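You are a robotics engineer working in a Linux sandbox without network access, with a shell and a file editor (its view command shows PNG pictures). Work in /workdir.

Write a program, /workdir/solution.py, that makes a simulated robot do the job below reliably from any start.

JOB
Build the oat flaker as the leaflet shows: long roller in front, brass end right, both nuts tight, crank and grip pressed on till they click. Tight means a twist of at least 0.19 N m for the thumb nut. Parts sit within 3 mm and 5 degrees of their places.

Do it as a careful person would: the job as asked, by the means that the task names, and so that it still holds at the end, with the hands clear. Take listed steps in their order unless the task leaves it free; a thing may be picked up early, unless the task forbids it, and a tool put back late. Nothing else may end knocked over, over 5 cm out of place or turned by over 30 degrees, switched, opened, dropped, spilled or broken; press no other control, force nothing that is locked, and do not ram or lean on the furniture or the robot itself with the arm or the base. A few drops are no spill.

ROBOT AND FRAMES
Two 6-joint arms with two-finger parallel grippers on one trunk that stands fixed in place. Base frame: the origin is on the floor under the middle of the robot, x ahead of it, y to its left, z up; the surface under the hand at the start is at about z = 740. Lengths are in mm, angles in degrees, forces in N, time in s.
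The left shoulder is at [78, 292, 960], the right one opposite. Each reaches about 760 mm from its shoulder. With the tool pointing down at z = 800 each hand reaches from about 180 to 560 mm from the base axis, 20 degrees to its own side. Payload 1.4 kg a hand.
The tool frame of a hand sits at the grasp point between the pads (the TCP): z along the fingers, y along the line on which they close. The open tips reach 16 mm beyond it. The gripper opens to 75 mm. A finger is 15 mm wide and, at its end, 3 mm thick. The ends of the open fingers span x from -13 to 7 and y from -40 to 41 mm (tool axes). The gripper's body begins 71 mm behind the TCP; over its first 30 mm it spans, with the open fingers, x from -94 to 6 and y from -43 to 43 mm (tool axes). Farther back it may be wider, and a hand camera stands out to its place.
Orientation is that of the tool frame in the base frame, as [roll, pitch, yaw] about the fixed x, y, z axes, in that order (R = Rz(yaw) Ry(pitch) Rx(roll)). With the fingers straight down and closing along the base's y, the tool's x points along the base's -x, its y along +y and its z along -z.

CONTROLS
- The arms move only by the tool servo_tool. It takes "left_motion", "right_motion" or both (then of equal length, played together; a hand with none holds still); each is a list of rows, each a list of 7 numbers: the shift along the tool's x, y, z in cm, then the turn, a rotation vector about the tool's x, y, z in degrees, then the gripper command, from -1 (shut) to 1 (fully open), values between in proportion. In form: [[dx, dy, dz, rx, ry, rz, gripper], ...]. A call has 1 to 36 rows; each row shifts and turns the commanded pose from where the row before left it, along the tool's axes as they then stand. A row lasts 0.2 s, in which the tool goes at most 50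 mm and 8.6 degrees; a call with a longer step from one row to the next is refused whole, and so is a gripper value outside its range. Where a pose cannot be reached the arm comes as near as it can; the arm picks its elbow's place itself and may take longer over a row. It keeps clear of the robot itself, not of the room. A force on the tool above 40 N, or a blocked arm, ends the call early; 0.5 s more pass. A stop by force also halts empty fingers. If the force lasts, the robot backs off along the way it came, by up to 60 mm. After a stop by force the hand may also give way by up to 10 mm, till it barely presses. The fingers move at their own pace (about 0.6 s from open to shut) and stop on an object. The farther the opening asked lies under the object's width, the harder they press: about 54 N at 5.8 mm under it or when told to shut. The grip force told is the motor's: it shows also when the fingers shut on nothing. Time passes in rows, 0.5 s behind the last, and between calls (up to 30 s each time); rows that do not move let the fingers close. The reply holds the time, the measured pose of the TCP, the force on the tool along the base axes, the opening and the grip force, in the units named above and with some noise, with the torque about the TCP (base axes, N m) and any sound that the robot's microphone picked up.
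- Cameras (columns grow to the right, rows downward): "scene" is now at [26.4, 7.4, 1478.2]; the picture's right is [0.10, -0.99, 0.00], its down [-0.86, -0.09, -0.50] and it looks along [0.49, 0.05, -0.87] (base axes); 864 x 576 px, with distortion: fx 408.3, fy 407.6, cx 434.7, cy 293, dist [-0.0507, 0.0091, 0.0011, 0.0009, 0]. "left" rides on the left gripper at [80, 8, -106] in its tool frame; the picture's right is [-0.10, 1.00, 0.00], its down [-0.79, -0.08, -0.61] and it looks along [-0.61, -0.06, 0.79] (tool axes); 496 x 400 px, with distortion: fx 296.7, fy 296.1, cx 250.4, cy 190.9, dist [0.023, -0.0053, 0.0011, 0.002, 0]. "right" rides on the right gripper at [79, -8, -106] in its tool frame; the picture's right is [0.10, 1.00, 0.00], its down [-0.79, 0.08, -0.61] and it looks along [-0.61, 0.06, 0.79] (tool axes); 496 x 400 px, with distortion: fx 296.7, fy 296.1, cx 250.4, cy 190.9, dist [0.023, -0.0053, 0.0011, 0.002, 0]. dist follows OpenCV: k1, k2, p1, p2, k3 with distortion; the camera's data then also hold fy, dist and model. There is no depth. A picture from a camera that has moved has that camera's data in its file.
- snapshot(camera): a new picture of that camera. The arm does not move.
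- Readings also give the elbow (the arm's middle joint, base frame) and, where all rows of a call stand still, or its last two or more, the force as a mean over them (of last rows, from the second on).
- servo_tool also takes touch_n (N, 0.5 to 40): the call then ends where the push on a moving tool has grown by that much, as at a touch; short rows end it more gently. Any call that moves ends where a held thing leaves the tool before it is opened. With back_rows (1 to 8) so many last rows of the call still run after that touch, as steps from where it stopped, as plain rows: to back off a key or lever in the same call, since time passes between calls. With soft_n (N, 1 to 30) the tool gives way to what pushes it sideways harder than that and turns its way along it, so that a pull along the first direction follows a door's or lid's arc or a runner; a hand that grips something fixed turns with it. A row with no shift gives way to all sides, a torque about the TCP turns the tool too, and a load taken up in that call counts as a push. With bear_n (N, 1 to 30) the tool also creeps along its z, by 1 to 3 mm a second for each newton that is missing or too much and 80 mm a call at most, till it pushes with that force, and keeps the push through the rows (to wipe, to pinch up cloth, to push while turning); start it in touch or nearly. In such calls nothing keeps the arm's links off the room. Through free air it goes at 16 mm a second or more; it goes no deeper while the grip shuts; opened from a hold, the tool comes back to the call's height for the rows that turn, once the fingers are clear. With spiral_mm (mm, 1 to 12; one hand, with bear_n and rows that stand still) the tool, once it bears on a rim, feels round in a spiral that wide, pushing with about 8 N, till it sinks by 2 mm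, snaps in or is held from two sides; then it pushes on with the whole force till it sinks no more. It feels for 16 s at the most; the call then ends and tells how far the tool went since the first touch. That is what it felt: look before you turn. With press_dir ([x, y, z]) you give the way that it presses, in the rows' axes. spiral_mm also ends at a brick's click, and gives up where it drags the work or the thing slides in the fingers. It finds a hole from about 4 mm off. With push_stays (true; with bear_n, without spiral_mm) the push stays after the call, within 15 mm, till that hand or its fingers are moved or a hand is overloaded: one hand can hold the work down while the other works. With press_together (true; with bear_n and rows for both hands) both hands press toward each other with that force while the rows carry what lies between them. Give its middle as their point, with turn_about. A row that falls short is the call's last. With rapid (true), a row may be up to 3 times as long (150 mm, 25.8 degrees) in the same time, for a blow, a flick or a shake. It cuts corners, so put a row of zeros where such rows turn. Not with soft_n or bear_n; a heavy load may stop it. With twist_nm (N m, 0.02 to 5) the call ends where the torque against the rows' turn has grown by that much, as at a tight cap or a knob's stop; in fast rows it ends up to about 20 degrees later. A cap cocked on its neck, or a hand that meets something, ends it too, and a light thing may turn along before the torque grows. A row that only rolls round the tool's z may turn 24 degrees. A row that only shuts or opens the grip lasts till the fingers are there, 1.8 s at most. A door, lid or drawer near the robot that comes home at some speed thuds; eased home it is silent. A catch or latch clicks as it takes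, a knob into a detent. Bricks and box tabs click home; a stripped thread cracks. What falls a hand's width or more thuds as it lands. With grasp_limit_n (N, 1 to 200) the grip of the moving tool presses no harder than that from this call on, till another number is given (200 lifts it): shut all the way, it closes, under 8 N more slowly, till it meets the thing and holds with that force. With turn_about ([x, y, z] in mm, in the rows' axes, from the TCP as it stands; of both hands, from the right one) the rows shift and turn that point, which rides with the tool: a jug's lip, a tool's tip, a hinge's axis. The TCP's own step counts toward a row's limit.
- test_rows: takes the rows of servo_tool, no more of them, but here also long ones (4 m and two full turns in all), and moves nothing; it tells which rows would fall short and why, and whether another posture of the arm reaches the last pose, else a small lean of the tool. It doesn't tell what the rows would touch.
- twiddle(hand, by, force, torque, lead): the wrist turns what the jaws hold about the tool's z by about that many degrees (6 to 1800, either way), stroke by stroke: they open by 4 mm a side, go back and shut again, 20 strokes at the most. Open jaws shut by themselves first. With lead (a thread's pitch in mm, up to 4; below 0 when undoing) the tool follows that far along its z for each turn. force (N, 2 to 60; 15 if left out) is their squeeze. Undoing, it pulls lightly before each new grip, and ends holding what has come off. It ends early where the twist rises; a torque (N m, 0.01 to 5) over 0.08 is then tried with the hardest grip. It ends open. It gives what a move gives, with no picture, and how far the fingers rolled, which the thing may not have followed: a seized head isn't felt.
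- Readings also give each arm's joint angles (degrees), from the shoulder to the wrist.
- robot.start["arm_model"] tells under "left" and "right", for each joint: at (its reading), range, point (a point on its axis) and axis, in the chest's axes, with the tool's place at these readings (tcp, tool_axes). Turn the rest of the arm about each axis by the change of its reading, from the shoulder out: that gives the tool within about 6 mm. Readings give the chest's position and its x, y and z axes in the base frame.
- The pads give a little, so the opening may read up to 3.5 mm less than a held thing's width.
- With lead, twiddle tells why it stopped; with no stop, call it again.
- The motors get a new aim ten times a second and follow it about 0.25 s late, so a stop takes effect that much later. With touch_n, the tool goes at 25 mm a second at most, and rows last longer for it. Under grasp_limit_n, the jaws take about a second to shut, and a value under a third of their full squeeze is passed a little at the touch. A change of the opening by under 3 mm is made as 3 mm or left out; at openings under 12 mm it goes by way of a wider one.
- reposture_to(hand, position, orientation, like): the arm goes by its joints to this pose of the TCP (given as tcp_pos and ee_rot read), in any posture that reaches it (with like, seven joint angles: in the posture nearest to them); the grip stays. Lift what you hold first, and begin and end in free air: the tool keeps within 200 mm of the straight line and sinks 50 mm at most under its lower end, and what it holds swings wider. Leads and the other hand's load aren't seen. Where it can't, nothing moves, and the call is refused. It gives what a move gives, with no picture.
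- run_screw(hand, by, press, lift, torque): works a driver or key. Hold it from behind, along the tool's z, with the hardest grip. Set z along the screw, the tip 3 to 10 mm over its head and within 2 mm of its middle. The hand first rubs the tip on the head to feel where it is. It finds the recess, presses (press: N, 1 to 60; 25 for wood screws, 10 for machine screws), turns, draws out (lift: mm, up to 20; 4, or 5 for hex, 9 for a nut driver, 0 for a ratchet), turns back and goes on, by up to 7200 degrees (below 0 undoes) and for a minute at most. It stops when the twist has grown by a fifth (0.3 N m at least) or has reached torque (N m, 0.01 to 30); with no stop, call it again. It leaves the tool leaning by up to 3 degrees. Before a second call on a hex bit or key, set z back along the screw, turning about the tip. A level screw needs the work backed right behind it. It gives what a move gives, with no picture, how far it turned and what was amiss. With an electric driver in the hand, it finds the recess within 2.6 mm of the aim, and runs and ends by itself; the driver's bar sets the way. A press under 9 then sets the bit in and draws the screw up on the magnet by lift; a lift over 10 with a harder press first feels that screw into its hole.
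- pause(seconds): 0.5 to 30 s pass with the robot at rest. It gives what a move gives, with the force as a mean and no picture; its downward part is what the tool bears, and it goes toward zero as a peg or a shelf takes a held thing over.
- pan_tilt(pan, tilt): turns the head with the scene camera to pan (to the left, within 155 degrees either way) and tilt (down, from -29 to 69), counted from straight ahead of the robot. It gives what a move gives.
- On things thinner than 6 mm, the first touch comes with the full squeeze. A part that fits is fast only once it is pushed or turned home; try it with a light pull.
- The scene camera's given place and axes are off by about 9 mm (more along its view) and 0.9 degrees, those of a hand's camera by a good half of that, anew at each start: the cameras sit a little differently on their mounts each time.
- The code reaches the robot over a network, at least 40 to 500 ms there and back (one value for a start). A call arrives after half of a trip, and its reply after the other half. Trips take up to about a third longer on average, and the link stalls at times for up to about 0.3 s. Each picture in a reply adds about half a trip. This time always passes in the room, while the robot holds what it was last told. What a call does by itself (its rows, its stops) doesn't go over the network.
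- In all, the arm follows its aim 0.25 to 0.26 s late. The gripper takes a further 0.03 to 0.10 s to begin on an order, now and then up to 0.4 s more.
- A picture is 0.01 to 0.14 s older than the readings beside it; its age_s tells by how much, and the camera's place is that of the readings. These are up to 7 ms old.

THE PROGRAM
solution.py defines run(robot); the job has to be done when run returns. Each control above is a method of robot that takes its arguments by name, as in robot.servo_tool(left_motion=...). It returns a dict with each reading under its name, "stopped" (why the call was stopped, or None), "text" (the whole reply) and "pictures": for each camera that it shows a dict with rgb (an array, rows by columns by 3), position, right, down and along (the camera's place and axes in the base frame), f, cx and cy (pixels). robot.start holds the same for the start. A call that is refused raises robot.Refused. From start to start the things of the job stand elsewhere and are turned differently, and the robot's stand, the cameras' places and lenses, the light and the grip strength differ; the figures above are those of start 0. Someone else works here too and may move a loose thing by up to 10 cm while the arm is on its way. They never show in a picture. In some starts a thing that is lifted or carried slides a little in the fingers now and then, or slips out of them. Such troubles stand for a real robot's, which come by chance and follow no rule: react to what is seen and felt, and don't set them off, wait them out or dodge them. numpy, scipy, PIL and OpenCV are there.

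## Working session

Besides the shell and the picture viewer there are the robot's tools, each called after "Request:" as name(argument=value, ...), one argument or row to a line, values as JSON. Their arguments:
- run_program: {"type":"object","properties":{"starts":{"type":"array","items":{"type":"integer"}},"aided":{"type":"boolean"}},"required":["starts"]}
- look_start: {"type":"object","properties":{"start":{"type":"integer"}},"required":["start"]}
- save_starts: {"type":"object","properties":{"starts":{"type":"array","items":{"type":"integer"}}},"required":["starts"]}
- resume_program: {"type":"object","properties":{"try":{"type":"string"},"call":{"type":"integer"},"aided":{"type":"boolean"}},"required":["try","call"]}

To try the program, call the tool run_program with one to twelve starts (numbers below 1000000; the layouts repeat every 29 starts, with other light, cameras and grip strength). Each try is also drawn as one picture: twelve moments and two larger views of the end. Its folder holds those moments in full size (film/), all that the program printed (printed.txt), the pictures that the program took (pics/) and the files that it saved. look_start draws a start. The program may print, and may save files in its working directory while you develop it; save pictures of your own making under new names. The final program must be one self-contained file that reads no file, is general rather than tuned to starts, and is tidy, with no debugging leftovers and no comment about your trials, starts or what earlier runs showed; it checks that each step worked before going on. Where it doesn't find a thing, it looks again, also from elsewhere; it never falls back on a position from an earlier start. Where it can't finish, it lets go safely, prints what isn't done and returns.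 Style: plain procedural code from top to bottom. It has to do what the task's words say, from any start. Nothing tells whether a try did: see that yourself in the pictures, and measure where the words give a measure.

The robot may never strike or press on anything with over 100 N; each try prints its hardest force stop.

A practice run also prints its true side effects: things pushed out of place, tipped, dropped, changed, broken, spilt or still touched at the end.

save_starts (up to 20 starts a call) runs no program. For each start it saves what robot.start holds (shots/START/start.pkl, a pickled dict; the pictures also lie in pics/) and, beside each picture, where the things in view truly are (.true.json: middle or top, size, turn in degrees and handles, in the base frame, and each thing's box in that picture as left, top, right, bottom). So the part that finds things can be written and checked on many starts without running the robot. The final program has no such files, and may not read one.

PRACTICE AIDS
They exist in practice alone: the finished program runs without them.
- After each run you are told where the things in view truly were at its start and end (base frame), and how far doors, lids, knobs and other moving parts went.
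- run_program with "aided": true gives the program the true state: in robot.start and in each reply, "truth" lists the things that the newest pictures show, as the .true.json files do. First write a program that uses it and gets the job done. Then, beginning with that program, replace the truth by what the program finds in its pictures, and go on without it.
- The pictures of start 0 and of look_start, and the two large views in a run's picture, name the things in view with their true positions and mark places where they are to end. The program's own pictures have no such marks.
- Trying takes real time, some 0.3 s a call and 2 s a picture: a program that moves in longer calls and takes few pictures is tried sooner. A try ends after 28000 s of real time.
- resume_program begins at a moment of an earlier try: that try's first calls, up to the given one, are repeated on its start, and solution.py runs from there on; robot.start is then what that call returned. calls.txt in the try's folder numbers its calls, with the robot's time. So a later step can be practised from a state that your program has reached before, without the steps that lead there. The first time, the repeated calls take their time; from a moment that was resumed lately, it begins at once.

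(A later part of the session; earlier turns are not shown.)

```bash
cd /workdir; cat src/g_move.py src/h_plan.py
```

```text
# ------------------------------------------------------------------ moving

class Mishap(Exception):
    """A step did not go as meant and has to be tried again."""


PLATFORM = hull_of([box((-100, 160), 420, (700, 862))], 15.0)
PARKED = {hand: shift(220, 520 * SIDE[hand], 1010) @ turn(2, 40 * SIDE[hand]) @ DOWN for hand in HANDS}
OTHER = dict(left="right", right="left")
LOW_POINTS = {hand: np.vstack([PALM["points"][:8] + (0, 0, 4), apply(MOUNT[hand], LENS["points"]) + (5, 0, 0)]) for hand in HANDS}
dice = np.random.default_rng(0)


def reading_in(reply, hand):
    roll, pitch, yaw = reply[hand + "_ee_rot"]
    return shift(*reply[hand + "_tcp_pos"]) @ turn(2, yaw) @ turn(1, pitch) @ turn(0, roll)


def note_reply(reply):
    for hand, arm in arms.items():
        note_reading(hand, reading_in(reply, hand))
        arm.update(width=reply[hand + "_grip_width"], force=np.array(reply[hand + "_ft_force"]))
    belief["clicks"] += "click" in reply["text"]


def slack(hand, T):
    """How many degrees the tightest joint has to spare with the tool truly at T; below zero T is out of reach."""
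    error, foot = arms[hand]["error"], shoulder(hand)
    q = joints_for(hand, foot @ inv(twist(error[15:21])) @ inv(foot) @ T) - np.degrees(error[:6])
    return np.minimum(q - JOINT_LOW, JOINT_HIGH - q).min(-1)


def bounded(items):
    """Shapes with their poses, berths and bounding boxes."""
    points = [apply(T, shape["points"]) for shape, T, _ in items]
    return dict(items=items, low=np.array([P.min(0) for P in points]), high=np.array([P.max(0) for P in points]))


def load_of(hand, T):
    name = arms[hand]["holds"]
    return [(PARTS[things[name]["kind"]], T @ things[name]["local"], 0.0)] if name else []


def surroundings(hand, skip=(), idle=None):
    """All that a hand must keep clear of; `idle` is where the other hand will be."""
    other = OTHER[hand]
    T = where(other) if idle is None else idle
    items = [(PARTS[thing["kind"]], where(name), 12.0 if thing["kind"] == "leaflet" else 0.0) for name, thing in things.items()
             if thing["kind"] and thing["found"] and name not in skip and thing["parent"] != hand]
    return bounded(items + [(PLATFORM, EYE, 0.0)] + [(shape, U, berth + 12) for shape, U, berth in robot_shapes(other, T, 75)])


def room(shapes, world, most, floor=TABLE):
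    """The least distance from the shapes to the world and the table, as far as it is under `most`."""
    for shape, T, berth in shapes:
        P = apply(T, shape["points"])
        low, high = P.min(0), P.max(0)
        most = min(most, low[2] - floor - berth)
        for k in np.flatnonzero(((world["low"] < high + most + berth + 22) & (world["high"] > low - most - berth - 22)).all(1)):
            other, U, more = world["items"][k]
            if (world["low"][k] < high + most + berth + more).all() and (world["high"][k] > low - most - berth - more).all():
                most = min(most, clearance(other, U, shape, T, most + berth + more + 0.01) - berth - more)
        if most < -1:
            break
    return most


def play(robot, paths, **options):
    """Sends each hand through its list of aims, one a row, with the opening that is set for it."""
    count = max(len(path) for path in paths.values())
    for first in range(0, count, 36):
        rows = {}
        for hand, path in paths.items():
            arm, rows[hand + "_motion"] = arms[hand], []
            for k in range(first, min(first + 36, count)):
                aim = path[min(k, len(path) - 1)]
                step = untwist(inv(arm["aim"]) @ aim)
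                rows[hand + "_motion"].append([*map(float, step[:3] / 10), *map(float, np.degrees(step[3:])), float(arm["opening"] / 37.5 - 1)])
                arm["aim"] = arm["aim"] @ twist(step)
        reply = robot.servo_tool(**rows, **options)
        note_reply(reply)
        lost = [hand for hand, arm in arms.items() if arm["holds"] and (
            arm["width"] < 0.3 * arm["span"] - 0.5 or "(%s hand): the held thing left" % hand in (reply["stopped"] or ""))]
        if lost or reply["stopped"] or "out of reach" in reply["text"]:
            for hand in paths:
                arms[hand]["aim"] = arms[hand]["reading"]
            for hand in lost:
                note_drop(hand)
            raise Mishap(reply["stopped"] or ("a part slipped out" if lost else "a pose was out of reach"))
    return reply


def note_drop(hand):
    name = arms[hand]["holds"]
    arms[hand].update(holds=None, span=0.0)
    lay(name, where(name))
    things[name].update(found=False, fell=True)


def line(A, B, step, degrees=7.0):
    """Poses along the straight way from A to B, with shorter steps toward the end."""
    distance, angle = gap(A, B)
    n = int(max(distance / step, angle / degrees) * 1.3) + 1
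    return [blend(A, B, 1 - (1 - (k + 1) / n) ** 1.3) for k in range(n)]


def joint_aim(hand, goal):
    """The joint angles to aim at, so that the tool truly comes to the goal."""
    return joints_for(hand, reading_for(hand, goal)) + arms[hand]["trail"]


def note_trail(hand, share=1.0):
    """Notes by how much the joints of a hand in free air trail their aims."""
    arm = arms[hand]
    arm["trail"] = arm["trail"] + share * (joints_for(hand, arm["aim"]) - joints_for(hand, arm["reading"]) - arm["trail"])


def play_joints(robot, rows, **options):
    """Sends each hand through its rows of joint angles."""
    paths = {hand: [arms[hand]["aim"]] for hand in rows}
    for row in zip(*rows.values()):
        goals = {hand: chain(hand, q)[-1] for hand, q in zip(rows, row)}
        count = 1 + int(max(max(np.divide(gap(paths[hand][-1], T), (45, 8.3))) for hand, T in goals.items()))
        for hand, T in goals.items():
            paths[hand] += [blend(paths[hand][-1], T, (k + 1) / count) for k in range(count)]
    return play(robot, {hand: path[1:] for hand, path in paths.items()}, **options)


def glide(robot, hand, goal, step=12.0, shake=False):
    """Moves the tool straight to a goal. A fading shake at the end frees the joints of their friction."""
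    rows = [joint_aim(hand, T) for T in line(where(hand), goal, step)]
    if shake:
        rows = rows[:-1] + [rows[-1] + size * FRICTION for size in np.repeat([1.6, -1.35, 1.1, -0.8, 0.5], 2)] + rows[-1:]
    play_joints(robot, {hand: rows})


def settle(robot, hand, goal, mm=1.2, degrees=0.8, tries=2):
    """Brings the tool closely to a goal in free air."""
    for _ in range(tries):
        glide(robot, hand, goal, 9, True)
        distance, angle = gap(where(hand), goal)
        note_trail(hand, 1.0 if distance > 2 else 0.6)
        if distance < mm and angle < degrees:
            return


def lead_for(hand, T, point, force, torque=0.0):
    """By how much the aims of the soft joints have to lead for the tool at T to bear on a point with a force (N) and torque (N mm)."""
    frames = chain(hand, joints_for(hand, T))
    return np.array([F[:3, axis] @ (np.cross(point - F[:3, 3], force) + torque) for F, axis in zip(frames, JOINT_AXES)]) / STIFFNESS


def relax(robot, *hands):
    """Lets hands stop pushing."""
    play_joints(robot, {hand: np.linspace(joints_for(hand, arms[hand]["aim"]), joint_aim(hand, where(hand)), 4)[1:] for hand in hands})


def set_opening(robot, hand, opening):
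    arms[hand]["opening"] = min(opening, 75.0)
    play(robot, {hand: [arms[hand]["aim"]] * 3})


def route(hand, goal, width, berth):
    """Joint angles to pass through on a way to the goal that keeps a berth from all things, or None."""
    world, start = surroundings(hand), where(hand)

    def shapes(T):
        return load_of(hand, T) + robot_shapes(hand, T, width)

    ends = [(T, room(shapes(T), world, berth + 2)) for T in (start, goal)]

    def free(a, b):
        n = int(np.abs(b - a) @ (0.4, 0.4, 0.3, 0.2, 0.2, 0.15) / 1.2) + 1
        for k in sorted(range(1, n + 1), key=lambda k: -(k & -k)):
            T = chain(hand, a + (b - a) * k / n)[-1]
            need = min(berth, *[least - 1.5 + berth / 120 * np.dot(gap(T, end), (1, 1.5)) for end, least in ends])
            if room(shapes(T), world, need) < need:
                return False
        return True

    def raised(q, by, nod):
        return np.clip(q + (0, -by, 0, by * nod, 0, 0), JOINT_LOW, JOINT_HIGH)

    a, b = joints_for(hand, start), joints_for(hand, goal)
    if free(a, b):
        return [a, b]
    trees = [[[a]], [[b]]]
    lifts = [(by, nod) for by in (10, 20, 32) for nod in (1, 0)]
    for n in range(300):
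        own, far = trees[n % 2], trees[1 - n % 2]
        if n < 2 * len(lifts):
            path = own[0]
            q = raised(path[-1], *lifts[n // 2])
        else:
            path = own[dice.integers(len(own))]
            q = raised(path[-1] + dice.normal(size=6) * (12, 8, 14, 16, 16, 25) * dice.uniform(0.2, 1.5), dice.uniform(0, 15), dice.uniform())
        if free(path[-1], q):
            own.append(path + [q])
            for other in sorted(far, key=lambda other: np.abs(other[-1] - q).sum() - 30 * (len(other) > 1))[:2]:
                if free(q, other[-1]):
                    whole = own[-1] + other[::-1]
                    return whole[::-1] if n % 2 else whole
    return None


def travel(robot, hand, goal, opening=None):
    """Moves a hand round all that is in its way, and sets its opening meanwhile."""
    arm = arms[hand]
    width = arm["span"] if arm["holds"] else max(arm["width"], opening or 0)
    corners = route(hand, goal, width, 18.0) or route(hand, goal, width, 10.0) or route(hand, goal, width, 5.0)
    if not corners:
        raise Mishap("no free way for the %s hand" % hand)
    if opening is not None:
        arm["opening"] = min(opening, 75.0)
    if gap(arm["aim"], arm["reading"])[0] > 5:
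        arm["aim"] = arm["reading"]
    corners = [joints_for(hand, arm["aim"])] + [joints_for(hand, reading_for(hand, chain(hand, q)[-1])) for q in corners[1:]]
    path, fastest = [arm["aim"]], 30.0 if arm["holds"] else 45.0
    for a, b in zip(corners, corners[1:]):
        poses = [chain(hand, q)[-1] for q in np.linspace(a, b, 2 + int(np.abs(b - a).max() / 0.6))]
        for T, after in zip(poses[1:], poses[2:]):
            distance, angle = gap(path[-1], after)
            if distance > min(fastest, 10 + 0.6 * min(gap(T, end)[0] for end in (poses[0], poses[-1]))) or angle > 8:
                path.append(T)
        path.append(poses[-1])
    arm["exit"] = None
    play(robot, {hand: path[1:] + path[-1:]})
    arm["exit"] = goal
    note_trail(hand)


def park(robot, hand, opening=None):
    if gap(where(hand), PARKED[hand])[0] > 30:
        travel(robot, hand, PARKED[hand], opening)


# ------------------------------------------------------------------ choosing how to hold a part

PAD_POINTS = (((-5, 0), 0.0), ((-1.5, 7), 0.2), ((0.5, 13), 0.7), ((4.3, 13.4), 1.1), ((-3.3, 13.4), 1.1))
STANDOFF = 45.0


def grasps_of(shape):
    """All ways to pinch a part: the tool's pose in the part's frame, the width, and how poor a hold it is."""
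    if "grasps" not in shape:
        rows = []
        for centre, axis, width, fault in shape["pinches"]:
            across = np.cross(axis, X if abs(axis[0]) < 0.7 else Y)
            across = -Z if abs(axis[2]) < 0.01 else across
            lever = shape["centre"] - centre
            poor = fault + 0.008 * np.linalg.norm(lever) + 0.012 * abs(np.cross(lever, Z) @ axis)
            for side in BOTH:
                for angle in range(0, 360, 15):
                    for (x, z), shallow in PAD_POINTS:
                        rows.append((frame(centre, side * axis, across) @ turn(1, angle) @ shift(-x, 0, -z), width, poor + shallow, fault))
        shape["grasps"] = dict(zip(("pose", "width", "cost", "fault"), map(np.array, zip(*rows))), fits={})
    return shape["grasps"]


def openings_for(width):
    return [min(75.0, max(width + more, 13.0)) for more in (16, 10, 6)]


def self_fit(shape, g):
    """The openings with which the hand is clear of the part itself in this grasp."""
    grasps = grasps_of(shape)
    if g not in grasps["fits"]:
        world, T = bounded([(shape, EYE, 0.0)]), grasps["pose"][g]
        body = [(PALM, T, 3.0), (LENS, T @ MOUNT["left"], 12.0)]
        good = room(body, world, 1.0, -1e6) >= 1 and room(finger_shapes(T, grasps["width"][g] + 3), world, 0.5, -1e6) >= 0.5
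        grasps["fits"][g] = [width for width in openings_for(grasps["width"][g])
                             if good and room(finger_shapes(T, width), world, 1.2, -1e6) >= 1.2]
    return grasps["fits"][g]


def pose_cost(hand, T, width, ways=()):
    """How awkward tool poses are for a hand, with these shifts of them; infinite if out of reach or in the table."""
    spare = slack(hand, T)
    for way in ways:
        spare = np.minimum(spare, slack(hand, shift(*way) @ T) + 1)
    tips = T[..., 2, 3] + 16 * T[..., 2, 2] + np.minimum(-5 * T[..., 2, 0], 6.3 * T[..., 2, 0]) - np.abs(T[..., 2, 1]) * (width / 2 + 6)
    body = T[..., 2, 3] + (T[..., 2, :3] @ LOW_POINTS[hand].T).min(-1)
    cost = 3.0 / (1 + np.maximum(spare, 0) / 4) + 0.5 * (1 + T[..., 2, 2]) + 0.05 * np.maximum(TABLE + 25 - body, 0)
    return np.where((spare > 0.5) & (tips > TABLE + 0.8) & (body > TABLE + 3) & (T[..., 2, 2] < 0.1), cost, np.inf)


def access(hand, T, openings, world):
    """An opening and a straight way out from the tool pose T, past all things, or None."""
    up = Z - T[2, 1] * T[:3, 1]
    for opening in openings:
        if room(robot_shapes(hand, T, opening), world, 0.7) < 0.7:
            continue
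        for way in (-T[:3, 2], up - T[:3, 2], up):
            way = way * STANDOFF / (np.linalg.norm(way) + 1e-9)
            if slack(hand, shift(*way) @ T) > 0 and all(
                    room(robot_shapes(hand, shift(*way * share) @ T, opening), world, need) >= need
                    for share, need in ((1.0, 5.0), (0.2, 0.7), (0.45, 0.7), (0.7, 1.5))):
                return opening, way
    return None


def stance(name, pose, out=25 * Z, fine=False, axial=False, likes=None):
    """The costs of all grasps on a part at a pose that it leaves or reaches along `out`, by hand, like pose and grasp."""
    shape = PARTS[things[name]["kind"]]
    grasps, likes = grasps_of(shape), shape["alike"] if likes is None else likes
    T = (pose @ likes)[:, None] @ grasps["pose"]
    cost = np.array([pose_cost(hand, T, grasps["width"], (out,)) for hand in HANDS])
    if fine:
        cost[:, :, grasps["fault"] >= ROUGH] = np.inf
    if axial:
        cost[:, :, (grasps["pose"][:, 2, 2] > -0.999) | (np.abs(grasps["pose"][:, :2, 3]).max(1) > 2)] = np.inf
    worlds = [surroundings(hand, (name,), None if arms[OTHER[hand]]["busy"] else PARKED[OTHER[hand]]) for hand in HANDS]
    return dict(shape=shape, pose=pose, likes=likes, out=out, tools=T, cost=cost, worlds=worlds, known={})


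def checked_hold(at, h, g):
    """The cheapest way for a hand to take a grasp without touching anything else, or None."""
    if (h, g) not in at["known"]:
        at["known"][h, g] = None
        shape, hand, openings = at["shape"], HANDS[h], self_fit(at["shape"], g)
        for v in np.argsort(at["cost"][h, :, g])[:8] if openings else ():
            if not np.isfinite(at["cost"][h, v, g]):
                break
            T, width, pose = at["tools"][v, g], grasps_of(shape)["width"][g], at["pose"] @ at["likes"][v]
            found = access(hand, T, openings, bounded(at["worlds"][h]["items"] + [(shape, pose, 0.0)]))
            shares = np.linspace(0, 1, 2 + int(np.linalg.norm(at["out"]) / 25))[1:]
            if found and all(room(robot_shapes(hand, shift(*at["out"] * share) @ T, width), at["worlds"][h], 0.7) >= 0.7 for share in shares):
                cramped = 4 - room(finger_shapes(T, width), at["worlds"][h], 4.0, TABLE - 2)
                cost = at["cost"][h, v, g] + 0.06 * (width + 16 - found[0]) + 0.4 * cramped
                at["known"][h, g] = dict(hand=hand, g=g, like=at["likes"][v], opening=found[0], way=found[1], cost=cost, pose=pose)
                break
    return at["known"][h, g]


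def ranked(cost, most):
    order = np.argsort(cost, axis=None)[:most]
    return [np.unravel_index(k, cost.shape) for k in order[np.isfinite(cost.ravel()[order])]]


def common_grasp(start, end):
    """The best grasp that is good both where a part is and where it goes."""
    own = grasps_of(start["shape"])["cost"]
    cost = start["cost"].min(1) + end["cost"].min(1) + own
    best, least = None, np.inf
    for h, g in ranked(cost, 900):
        if cost[h, g] >= least - 0.1:
            break
        holds = checked_hold(end, h, g) and (checked_hold(start, h, g), checked_hold(end, h, g))
        if holds and holds[0] and holds[0]["cost"] + holds[1]["cost"] + own[g] < least:
            best, least = holds, holds[0]["cost"] + holds[1]["cost"] + own[g]
    return best


def varied_holds(at, most=60):
    """Good holds on a part, for each direction from which a hand can come a deep one and a shallow one."""
    grasps, found = grasps_of(at["shape"]), {}
    for h, g in ranked(at["cost"].min(1) + grasps["cost"], 1200):
        key = (h, g % len(PAD_POINTS) < 2, *np.round(grasps["pose"][g, :3, 1:3].ravel(), 2))
        if key not in found and len(found) < most and checked_hold(at, h, g):
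            found[key] = checked_hold(at, h, g)
    return list(found.values())


def hold_costs(shape, poses, holds):
    """For each pose of a part, the cost of the best of these holds there."""
    grasps, best = grasps_of(shape), np.full(len(poses), np.inf)
    for hold in holds:
        T = poses[:, None] @ (shape["alike"] @ grasps["pose"][hold["g"]])
        cost = pose_cost(hold["hand"], T, grasps["width"][hold["g"]], (25 * Z,)).min(1)
        best = np.minimum(best, cost + hold["cost"] + grasps["cost"][hold["g"]])
    return best


def only(at, holds):
    """A stance limited to the grasps of these holds."""
    cost = np.full_like(at["cost"], np.inf)
    for hold in holds:
        h = HANDS.index(hold["hand"])
        cost[h, :, hold["g"]] = at["cost"][h, :, hold["g"]] + hold["cost"]
    return cost


def spare_poses(name):
    """Poses in which a part could be put down, clear of all else and of the room that is kept for the work, and how crowded each is."""
    shape = PARTS[things[name]["kind"]]
    spots = np.array([(x, y, TABLE) for x in range(260, 640, 12) for y in range(-560, 620, 12)], float)
    apart = 25 - (spots[:, :2] @ belief["bench"][:, :2].T + belief["bench"][:, 2]).max(1) * 2
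    for other, T in known_shapes(name) + belief["reserved"]:
        P = apply(inv(T), spots + (0, 0, 10))
        apart = np.minimum(apart, np.linalg.norm(P - np.clip(P, other["low"], other["high"]), axis=1) - 0.12 * other["high"][2])
    apart -= min(shape["radius"], np.linalg.norm(shape["points"] - shape["centre"], axis=1).max())
    far = np.hypot(spots[:, 0] - 60, np.abs(spots[:, 1]) - 300)
    crowding, kept = 0.03 * np.maximum(40 - apart, 0) + 0.004 * np.maximum(far - 400, 0), []
    for k in np.argsort(crowding):
        if len(kept) < 70 and apart[k] > -0.25 * shape["radius"] and all(np.linalg.norm(spots[k] - spots[j]) > 28 + apart[k] / 2 for j in kept):
            kept.append(k)
    rests = shape["rests"][1:] if things[name]["kind"] in ("long", "short") else shape["rests"]
    rows = [(shift(*spots[k]) @ turn(2, yaw) @ rest, crowding[k] + 0.7 * (r >= shape["usual"]))
            for r, rest in enumerate(rests) for k in kept for yaw in range(0, 360 // len(shape["twins"]), 30)]
    if not rows:
        raise Mishap("there is no room to put the %s down" % name)
    return tuple(map(np.array, zip(*rows)))


def is_free(name, pose):
    return all(clearance(PARTS[things[name]["kind"]], pose, other, T, 14.0) >= 14 for other, T in known_shapes(name) + belief["reserved"])


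def stopover(name, start, finals):
    """A grasp and a spare pose from which the part is nearer to being held in one of the final holds."""
    shape = start["shape"]
    firsts = varied_holds(start)
    poses, crowding = spare_poses(name)
    putting = hold_costs(shape, poses, firsts) + crowding + 0.002 * np.linalg.norm(poses[:, :3, 3] - start["pose"][:3, 3], axis=1)
    for _ in range(3):
        taking = hold_costs(shape, poses, finals) if finals else np.zeros(len(poses))
        for k, in ranked(putting + taking, 40):
            if is_free(name, poses[k]):
                there = stance(name, poses[k])
                holds = common_grasp(start, dict(there, cost=only(there, firsts)))
                if holds and (not finals or varied_holds(dict(there, cost=only(there, finals)), 1)):
                    return holds
        sides = {}
        for k, in ranked(taking + crowding, len(poses)):
            sides.setdefault(tuple(np.round(poses[k, 2, :3], 1)), []).append(k)
        finals = [hold for ks in sides.values() for k in ks[:60:20] for hold in varied_holds(stance(name, poses[k]), 25)]
    return None
```

```bash
cd /workdir; cat src/c_parts.py src/d_belief.py src/i_look.py
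```

```text
# ------------------------------------------------------------------ the parts
# Each part has the axes of the finished flaker: x to the right, y to the back, z up.

BOTH = (-1, 1)
X, Y, Z = np.eye(3)
ROUGH, LOOSE = 2.0, 4.0


def span(side, a, b):
    return sorted((side * a, side * b))


def walls(levels, thick, colour):
    """A square funnel through levels of (height, half length, half width)."""
    found = []
    for pair in zip(levels, levels[1:]):
        for s in BOTH:
            for along in BOTH:
                found.append(solid([((s, u)[::along][0] * (x - d), (s, u)[::along][1] * (y - d), z)
                                    for z, x, y in pair for d in (0, thick) for u in BOTH], colour))
    return found


def resting(shape, down):
    """The pose in which a shape lies on z = 0, over the origin, with about this side down."""
    planes = ConvexHull(shape["points"]).equations
    way = -(planes[:, :3] @ shape["centre"] + planes[:, 3]) / np.maximum(planes[:, :3] @ down, 1e-9)
    up = -down if shape["spin"] is not None else -planes[way.argmin(), :3]
    T = inv(frame(shape["centre"], np.cross(up, X if abs(up[0]) < 0.7 else Y), up))
    return shift(z=-apply(T, shape["points"])[:, 2].min()) @ T


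def flat(width, axis, *centres, fault=0.0):
    """Places where a part can be pinched along an axis. From a fault of ROUGH on, that is only good for moving it;
    from LOOSE on, the part shifts in the fingers."""
    return [(np.array(centre, float), axis, width, fault) for centre in centres]


def around(width, axis, *centres, angles=range(0, 180, 15), fault=0.0):
    """Places where something round can be pinched from all sides."""
    return [pinch for a in angles for pinch in flat(width, apply(turn(axis, a), np.eye(3)[(axis + 2) % 3]), *centres, fault=fault)]


def askew(width, axis, *centres, angle=22):
    """Pinches that meet a part at an angle, so that it turns as the fingers shut."""
    return [pinch for side in BOTH for pinch in flat(width, apply(turn(2, side * angle), axis), *centres, fault=LOOSE)]


def part(solids, holes=(), centre=None, downs=(-Z,), usual=1, spin=None, twin=None, pinches=(), step=2.5):
    """A part's shape with the sides it can lie on (`downs`, of which the first `usual` are likely),
    the axis it is round about (`spin`) and the axis of a half turn that changes nothing (`twin`)."""
    shape = model(solids, holes, step)
    shape.update(centre=shape["mid"] if centre is None else np.array(centre, float), usual=usual, spin=spin, pinches=pinches,
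                 twins=[EYE] if twin is None else [EYE, turn(twin, 180)])
    spins = [EYE] if spin is None else [turn(spin, a) for a in range(0, 360, 15)]
    return dict(shape, rests=[resting(shape, down) for down in downs], alike=np.array([A @ B for A in shape["twins"] for B in spins]))


def roller(end, **more):
    solids = [rod(0, (0, 0), 18, (-30.8, 30.8), "steel"), *[rod(0, (0, 0), 3.9, span(s, 30.8, 72), "steel") for s in BOTH], *end]
    shape = part(solids, centre=(0, 0, 0), spin=0, pinches=flat(36, Y, (0, 0, 0), (-16, 0, 0), (16, 0, 0)), **more)
    return dict(shape, rests=[shift(z=28), shift(z=18)])


PARTS = dict(
    base=part([box(88.2, 68.8, (0, 13.2), "green"), box(35.6, 68.3, (13.2, 18.7), "wood"),
               *[box(span(s, 54.4, 87.9), 68.3, (13.2, 18.7), "wood") for s in BOTH],
               *[box(span(s, 35.6, 54.4), span(t, 55.3, 68.3), (13.2, 18.7), "wood") for s in BOTH for t in BOTH],
               box(29.5, (51, 60.4), (18.7, 30.1), "wood"), *[rod(2, (45 * s, 0), 2.85, (13.2, 148), "steel") for s in BOTH]],
              centre=(0, 0, 15)),
    cheek=part([box(8.9, 55, (0, 75), "wood"), box(8.9, 10.2, (75, 105), "wood"),
                *[box(8.9, span(s, 27, 55), (75, 105), "wood") for s in BOTH]], [(2, (0, 0), 3.5, 105)],
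               downs=(-Z, X, Y, Z), twin=2,
               pinches=flat(18, X, *[(0, y, z) for y in (0, 20, 40) for z in (15, 40, 62)], (0, 0, 90), (0, 41, 90))
               + flat(28, Y, (0, 41, 92), fault=ROUGH) + flat(20.4, Y, (0, 0, 92), fault=ROUGH)),
    bearing=part([box(12.6, 4.3, (0, 7.7), "bronze"), *[box(12.6, span(s, 4.3, 7.83), (0, 30), "bronze") for s in BOTH],
                  *[box(span(s, 9.5, 12.6), span(t, 7.83, 11.05), (0, 30), "bronze") for s in BOTH for t in BOTH]],
                 downs=(-Z, X, Y, Z), twin=2, step=1.5,
                 pinches=flat(25.2, X, (0, 0, 15), (0, 0, 20)) + flat(22.1, Y, (0, 0, 15), fault=ROUGH) + flat(30, Z, (0, 0, 15), fault=ROUGH)
                 + askew(33, X, (0, 0, 15), angle=30) + askew(33, Y, (0, 0, 15), angle=30)),
    short=roller([], twin=2),
    long=roller([rod(0, (0, 0), 3.9, (72, 98), "brass")]),
    keeper=part([box(8.95, 55, (13.3, 25), "brown"), *[box(8.9, span(s, 14.85, 22.45), (0, 13.3), "brown") for s in BOTH]],
                [(2, (0, 0), 3.5, 25)], centre=(0, 0, 17), downs=(-Z, X, Z), twin=2,
                pinches=flat(18, X, *[(0, y, 19) for y in (0, 19, 38, 48)]) + flat(11.7, Z, (0, 0, 19), (0, 38, 19), fault=ROUGH)
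                + around(21, 1, *[(0, y, 19) for y in (0, 35, 47)], angles=(30, 45, 60, 120, 135, 150), fault=LOOSE)),
    deck=part([*[box(span(s, 23.5, 60), 55, (0, 7.7), "green") for s in BOTH], *[box(23.5, span(s, 17.6, 55), (0, 7.7), "green") for s in BOTH]],
              [(2, (45 * s, 0), 3.7, 7.7) for s in BOTH], twin=2,
              pinches=flat(36.5, X, *[(41.75, y, 4.5) for y in (-9, 0, 9)]) + flat(37.4, Y, *[(x, 36.3, 4.5) for x in (-13, 0, 13)])
              + askew(45, X, (41.75, 0, 4.5)) + askew(46, Y, (0, 36.3, 4.5))),
    nut=part([rod(2, (0, 0), 12.25, (0, 16), "brass")], downs=(-Z, X), spin=2, step=1.5,
             pinches=flat(24.5, Y, (0, 0, 9)) + flat(16, Z, (0, 0, 8), fault=ROUGH)),
    crank=part([rod(0, (0, 0), 11, (0, 15.4), "red"), box((0, 9.65), 7.25, (-71, -7), "red"), rod(0, (0, -62.7), 3.7, (9.65, 27.8), "steel")],
               [(0, (0, 0), 5.3, 0)], centre=(7, 0, -27), downs=(-Y, Y, -X, X), usual=2,
               pinches=flat(15.4, X, (7.7, 0, 0)) + flat(9.65, X, (4.8, 0, -24), (4.8, 0, -40)) + flat(22, Y, (7.7, 0, 0)) + flat(14.5, Y, (4.8, 0, -30))),
    grip=part([rod(0, (0, 0), 10.6, (0, 47), "brown")], downs=(-X, -Z), usual=2, spin=0, step=2.0, pinches=flat(21.2, Y, (24, 0, 0), (34, 0, 0))),
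    hopper=part(walls([(0, 21.2, 16), (6.5, 21.2, 16)], 3, "cream") + walls([(6.5, 24.7, 18.5), (24.1, 24.7, 18.5), (70.1, 48, 43), (88, 48, 43)], 3, "cream"),
                centre=(0, 0, 53), downs=(-Z, X, Y, Z), twin=2,
                pinches=flat(3, X, *[(46.5, y, 80) for y in (-24, 0, 24)]) + flat(3, Y, *[(x, 41.5, 80) for x in (-28, 0, 28)])
                + flat(49.4, X, (0, 0, 14)) + flat(37, Y, (0, 0, 14))
                + askew(18, X, (46.5, -8, 82), (46.5, 8, 82)) + askew(18, Y, (-12, 41.5, 82), (12, 41.5, 82))),
    lid=part([box(44.3, 39.3, (0, 7.5), "wood"), box(50, 45, (7.5, 13.2), "wood"), rod(2, (0, 0), 7.6, (13.2, 23.9), "brown"),
              rod(2, (0, 0), 10.9, (23.9, 34), "brown")], centre=(0, 0, 9), twin=2, pinches=around(21.8, 2, (0, 0, 28))),
    box=part([box(35, 50.1, (0, 3.4), "wood"), *walls([(3.4, 35, 50.1), (45, 35, 50.1)], 3.85, "wood"),
              rod(1, (0, 26), 5, (-59.3, -50.1), "brown"), rod(1, (0, 26), 7.7, (-67.8, -59.3), "brown")], centre=(0, -3, 18), downs=(-Z, X, -X),
             pinches=flat(3.85, X, *[(33.1 * s, y, 35) for s in BOTH for y in (-30, 0, 30)]) + flat(3.85, Y, (0, 48.2, 35), (0, -48.2, 40))
             + around(15.4, 1, (0, -63.5, 26))),
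    rack=part([box(58.3, 50.2, (0, 5.8), "wood"), *[box(span(s, 45.4, 55.3), y, z, "wood") for s in BOTH for y, z in (
        (50.2, (5.8, 24)), (31.2, (24, 30.6)), ((39.6, 50.2), (24, 30.6)), ((-50.2, -39.6), (24, 30.6)))]], twin=2),
    leaflet=part([solid([(x, y + d, z) for x in (-218, 218) for y, z in ((0, 0), (154, 268)) for d in (0, 3)], "paper")], step=8.0))
PARTS["leaflet"].update(rests=[shift(y=-77)], yaws=(-130, -50))


# ------------------------------------------------------------------ what is known, and how well
# One Kalman filter holds the errors of both arms, the place of the scene camera and the pose of every thing.
# An arm's errors: six joint offsets, the sag of three joints, twists at the tool and at the foot, and a
# twist that changes as the arm moves.

WANDER = spread(0.6, 0.15)
ARM_SPREAD = np.concatenate([np.radians([0.4, 0.4, 0.3, 1.9, 1.3, 1.9]), np.radians([0.4, 0.3, 0.4]), spread(1.0, 0.25),
                             spread((7.5, 1.5, 1.2), (0.25, 0.4, 0.3)), WANDER])
ARM_USUAL = np.zeros(27)
ARM_USUAL[[1, 3, 17, 19]] = np.radians(0.9), np.radians(-0.5), 1.3, np.radians(-1.0)

arms = {}
things = {}
belief = dict(cov=np.zeros((0, 0)), white={}, phantoms=[])


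def new_block(sd):
    n = len(belief["cov"])
    belief["cov"] = np.pad(belief["cov"], (0, len(sd)))
    belief["cov"][n:, n:] = np.diag(sd ** 2)
    return slice(n, n + len(sd))


def add_thing(name, kind):
    things[name] = dict(kind=kind, parent=None, local=EYE, found=False, placed=False, fell=False, vouched=False,
                        block=new_block(spread(1, 1)))


def true_pose(hand, reading):
    """Where the tool really is for a reading, and how that depends on the arm's errors."""
    error = arms[hand]["error"]
    q = joints_for(hand, reading)
    frames = chain(hand, q)
    out = np.array([np.cos(np.radians(q[0])), np.sin(np.radians(q[0])), 0]) / 1000
    weight = apply(reading, (-35, 0, -110))
    load = np.array([(weight - frames[j][:3, 3]) @ out for j in (1, 2, 3)]) * (1.6, 1.6, 1.0)
    load[0] += (frames[2][:3, 3] - frames[1][:3, 3]) @ out
    bent = chain(hand, q + np.degrees(error[:6] + np.r_[0, error[6:9] * load, 0, 0]))
    foot = shoulder(hand)
    tool = bent[-1] @ inv(frames[-1]) @ reading @ twist(error[9:15] + error[21:])
    back = inv(tool)
    joints = np.array([adjoint(back @ F)[:, 3 + axis] for F, axis in zip(bent, JOINT_AXES)]).T
    slope = np.hstack([joints, joints[:, 1:4] * load, np.eye(6), adjoint(back @ foot), np.eye(6)])
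    return foot @ twist(error[15:21]) @ inv(foot) @ tool, slope


def reading_for(hand, goal):
    reading = goal
    for _ in range(4):
        reading = reading @ inv(true_pose(hand, reading)[0]) @ goal
    return reading


def estimate(name):
    """The pose of a thing or a hand, and how it depends on all that is estimated."""
    slope = np.zeros((6, len(belief["cov"])))
    if name is None:
        return EYE, slope
    if name in HANDS:
        T, slope[:, arms[name]["block"]] = true_pose(name, arms[name]["reading"])
        return T, slope
    thing = things[name]
    T, slope = estimate(thing["parent"])
    slope = adjoint(inv(thing["local"])) @ slope
    slope[:, thing["block"]] += np.eye(6)
    return T @ thing["local"], slope


def where(name):
    if name is None:
        return EYE
    if name in HANDS:
        return arms[name]["tool"]
    return where(things[name]["parent"]) @ things[name]["local"]


def relative(name, to):
    """The pose of one thing in another's frame, and its slope."""
    (A, slope_a), (B, slope_b) = estimate(to), estimate(name)
    T = inv(A) @ B
    return T, slope_b - adjoint(inv(T)) @ slope_a


def loosen(name, sd, axes=EYE):
    """Adds doubt to a thing's pose; `axes` is the frame of `sd` within the thing."""
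    block = things[name]["block"]
    belief["cov"][block, block] += adjoint(axes) @ np.diag(sd ** 2) @ adjoint(axes).T


def put(name, parent, local, sd, axes=EYE):
    """Forgets where a thing was and sets it anew."""
    thing = things[name]
    thing.update(parent=parent, local=local)
    belief["cov"][thing["block"], :] = belief["cov"][:, thing["block"]] = 0
    loosen(name, sd, axes)


def upright(T, point):
    """The frame at a point within T that has the room's axes."""
    return inv(T) @ shift(*apply(T, point))


def attach(name, parent):
    """Lets a thing ride on another parent from now on."""
    local, slope = relative(name, parent)
    change = np.eye(len(belief["cov"]))
    change[things[name]["block"]] = slope
    belief["cov"] = change @ belief["cov"] @ change.T
    things[name].update(parent=parent, local=local)


def regauge(name, T):
    """Takes T, in which a thing looks the same, for its pose."""
    thing, cov = things[name], belief["cov"]
    change = inv(where(name)) @ T
    cov[thing["block"], :] = adjoint(inv(change)) @ cov[thing["block"], :]
    cov[:, thing["block"]] = cov[:, thing["block"]] @ adjoint(inv(change)).T
    thing["local"] = thing["local"] @ change


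def root_of(name):
    parent = things[name]["parent"]
    return root_of(parent) if parent in things else name


def learn(slope, miss, noise):
    """The filter's update for a measurement that misses what was expected by `miss`."""
    cov = belief["cov"]
    gain = np.linalg.solve(slope @ cov @ slope.T + noise, slope @ cov).T
    step = gain @ miss
    cov = cov - gain @ slope @ cov
    belief["cov"] = (cov + cov.T) / 2
    for hand, arm in arms.items():
        arm["error"] = arm["error"] + step[arm["block"]]
        arm["tool"] = true_pose(hand, arm["reading"])[0]
    for thing in things.values():
        thing["local"] = thing["local"] @ twist(step[thing["block"]])


def expect(name, local, sd, axes=EYE):
    """Learns that a thing has about this pose on its parent; `axes` is the frame of `sd` within the thing."""
    T, slope = relative(name, things[name]["parent"])
    back = adjoint(inv(axes))
    learn(back @ slope, back @ untwist(inv(T) @ local), np.diag(sd ** 2))


def note_reading(hand, reading):
    arm = arms[hand]
    kept = np.exp(-np.abs(joints_for(hand, reading) - joints_for(hand, arm["reading"])).max() / 40)
    wander = slice(arm["block"].stop - 6, arm["block"].stop)
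    arm["error"][-6:] *= kept
    belief["cov"][wander, :] *= kept
    belief["cov"][:, wander] *= kept
    belief["cov"][wander, wander] += (1 - kept ** 2) * np.diag(WANDER ** 2)
    arm["reading"] = reading
    arm["tool"] = true_pose(hand, reading)[0]


# ------------------------------------------------------------------ looking

STOCK = dict(base=1, deck=1, box=1, lid=1, leaflet=1, hopper=1, long=1, short=1, rack=1, cheek=2, crank=1, keeper=2, grip=1, nut=2,
             bearing=4)
FIXTURES = ("leaflet", "rack")
LOOKOUTS = [(x, y, TABLE) for x in (330, 560) for y in (-380, -130, 120, 340, 540)]


def begin(robot):
    arms.clear()
    things.clear()
    belief.update(cov=np.zeros((0, 0)), white={}, phantoms=[], reserved=[], clicks=0)
    for hand in HANDS:
        reading, picture = reading_in(robot.start, hand), robot.start["pictures"][hand]
        arms[hand] = dict(error=ARM_USUAL.copy(), block=new_block(ARM_SPREAD), reading=reading, aim=reading, opening=75.0, holds=None,
                          span=0.0, busy=False, exit=None, trail=np.zeros(6), given=inv(reading) @ camera_place(picture),
                          mount=find_mount(new_view(picture), hand, robot.start[hand + "_grip_width"]))
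    note_reply(robot.start)
    add_thing("scene", None)
    for kind, count in STOCK.items():
        for k in range(count):
            add_thing(kind if count == 1 else "%s %d" % (kind, k + 1), kind)


def look(robot, camera):
    view = new_view(robot.snapshot(camera=camera)["pictures"][camera])
    view.update(rides=camera, mount=EYE, shades=[])
    if camera in HANDS:
        arm = arms[camera]
        note_reading(camera, camera_place(view) @ inv(arm["given"]))
        if arm["mount"] is None and arm["width"] > 70:
            arm["mount"] = find_mount(view, camera, arm["width"])
        view["mount"] = MOUNT[camera] if arm["mount"] is None else arm["mount"]
        view["shades"] = [(shape, inv(view["mount"]) @ T) for shape, T in own_shades(camera, max(arm["width"], arm["span"]))]
    for hand in set(HANDS) - {camera}:
        T = where(hand)
        links = robot_shapes(hand, T, arms[hand]["width"]) + [(UPPER_LINK, chain(hand, joints_for(hand, T))[1], 0)]
        view["shades"] += [(shape, inv(camera_of(view)) @ U) for shape, U, _ in links]
    return view


def nearest_hand(point):
    return "left" if point[1] > 0 else "right"


def look_at(robot, hand, point, far, aside=0):
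    """Takes a picture of a place with a hand's camera, from this far and, if it can, this much from the side."""
    world = surroundings(hand)
    for more, swing, tilt in itertools.product((0, 50, 110, 180), (aside, aside / 2, 0, -25), (0, 18, -15, 35, 50)):
        T = turn(2, heading(point - shoulder(hand)[:3, 3]) + swing) @ turn(1, -tilt) @ DOWN
        T[:3, 3] = point - apply(T @ MOUNT[hand], (0, 0, far + more))
        if slack(hand, T) > 4 and room(robot_shapes(hand, T, 75), world, 35) >= 35:
            travel(robot, hand, T, 75)
            return look(robot, hand)
    raise Mishap("no place to look from")


def middle_of(name):
    return apply(where(name), PARTS[things[name]["kind"]]["mid"])


def loose_things():
    return [name for name, thing in things.items() if thing["found"] and thing["parent"] is None]


def near(point, reach):
    """The known things round a place that are not in a hand."""
    return [name for name, thing in things.items() if thing["found"] and thing["parent"] not in HANDS and name != "leaflet"
            and np.linalg.norm(middle_of(name) - point) < reach + PARTS[thing["kind"]]["radius"] / 2]


def missing():
    return [name for name, thing in things.items() if thing["kind"] and not thing["found"]]


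def hunt(robot):
    """Looks from close by, all over the table, for the parts that the head camera does not show."""
    for aside in (0, 40, -40):
        spots = [np.array(spot) for spot in LOOKOUTS]
        last_seen = [middle_of(name) for name in missing() if things[name]["fell"]]
        for spot in [np.array([*point[:2], TABLE]) for point in last_seen] + spots:
            if not set(missing()) - set(FIXTURES):
                return
            hand = nearest_hand(spot)
            park(robot, OTHER[hand])
            try:
                view = look_at(robot, hand, spot, 300, aside)
            except Mishap:
                continue
            confirm(view, near(spot, 160))
            for name in missing():
                if name != "leaflet":
                    search(view, name, spot, 200, 0.52)


def note_bench():
    """Notes the bounds within which there must be table, given that it is about square to the robot and all things lie on it."""
    feet = np.array([P[:2] for shape, T in known_shapes(None) for P in apply(T, shape["points"]) if P[2] < TABLE + 15])
    normals = np.array([turn(2, side + slant)[:2, 0] for side in range(0, 360, 90) for slant in (-6, 0, 6)])
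    belief["bench"] = np.c_[normals, -(feet @ normals.T).max(0)]


def survey(robot):
    """Finds all things with the head camera, and ties both hands' cameras to it by way of the base."""
    note_reply(robot.pan_tilt(pan=5, tilt=60))
    for hand in HANDS:
        park(robot, hand, 75)
    put("scene", None, camera_place(robot.snapshot(camera="scene")["pictures"]["scene"]), spread((9, 9, 12), 1.0))
    view = look(robot, "scene")
    for name in missing():
        search(view, name, least=0.35 if name == "base" else 0.47)
    if not things["base"]["found"]:
        hunt(robot)
    for hand in HANDS:
        fits = 0
        for aside, far in ((0, 340), (30, 320), (-25, 380), (15, 420)):
            fits += fits < 2 and tie_in(look_at(robot, hand, apply(where("base"), (0, 0, 30)), far, aside * SIDE[hand]))
        park(robot, hand)
    hunt(robot)
    note_bench()


def refresh(robot):
    """Checks with the head camera that the loose things are still where they were, and finds those that are not."""
    for hand in HANDS:
        park(robot, hand)
    view, gone = look(robot, "scene"), []
    for name in loose_things():
        shape = PARTS[things[name]["kind"]]
        if name != "base" and name not in FIXTURES and shown(view, name) > 0.6 * whole_length(view, shape, inv(camera_of(view)) @ where(name)):
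            if judged(view, name, covers_for(view, name))["merit"] < 0.4:
                gone.append(name)
    for name in gone:
        search(view, name, middle_of(name), 135)
    for name in missing():
        if name not in FIXTURES and not search(view, name, middle_of(name), 135):
            search(view, name)
    hunt(robot)
```

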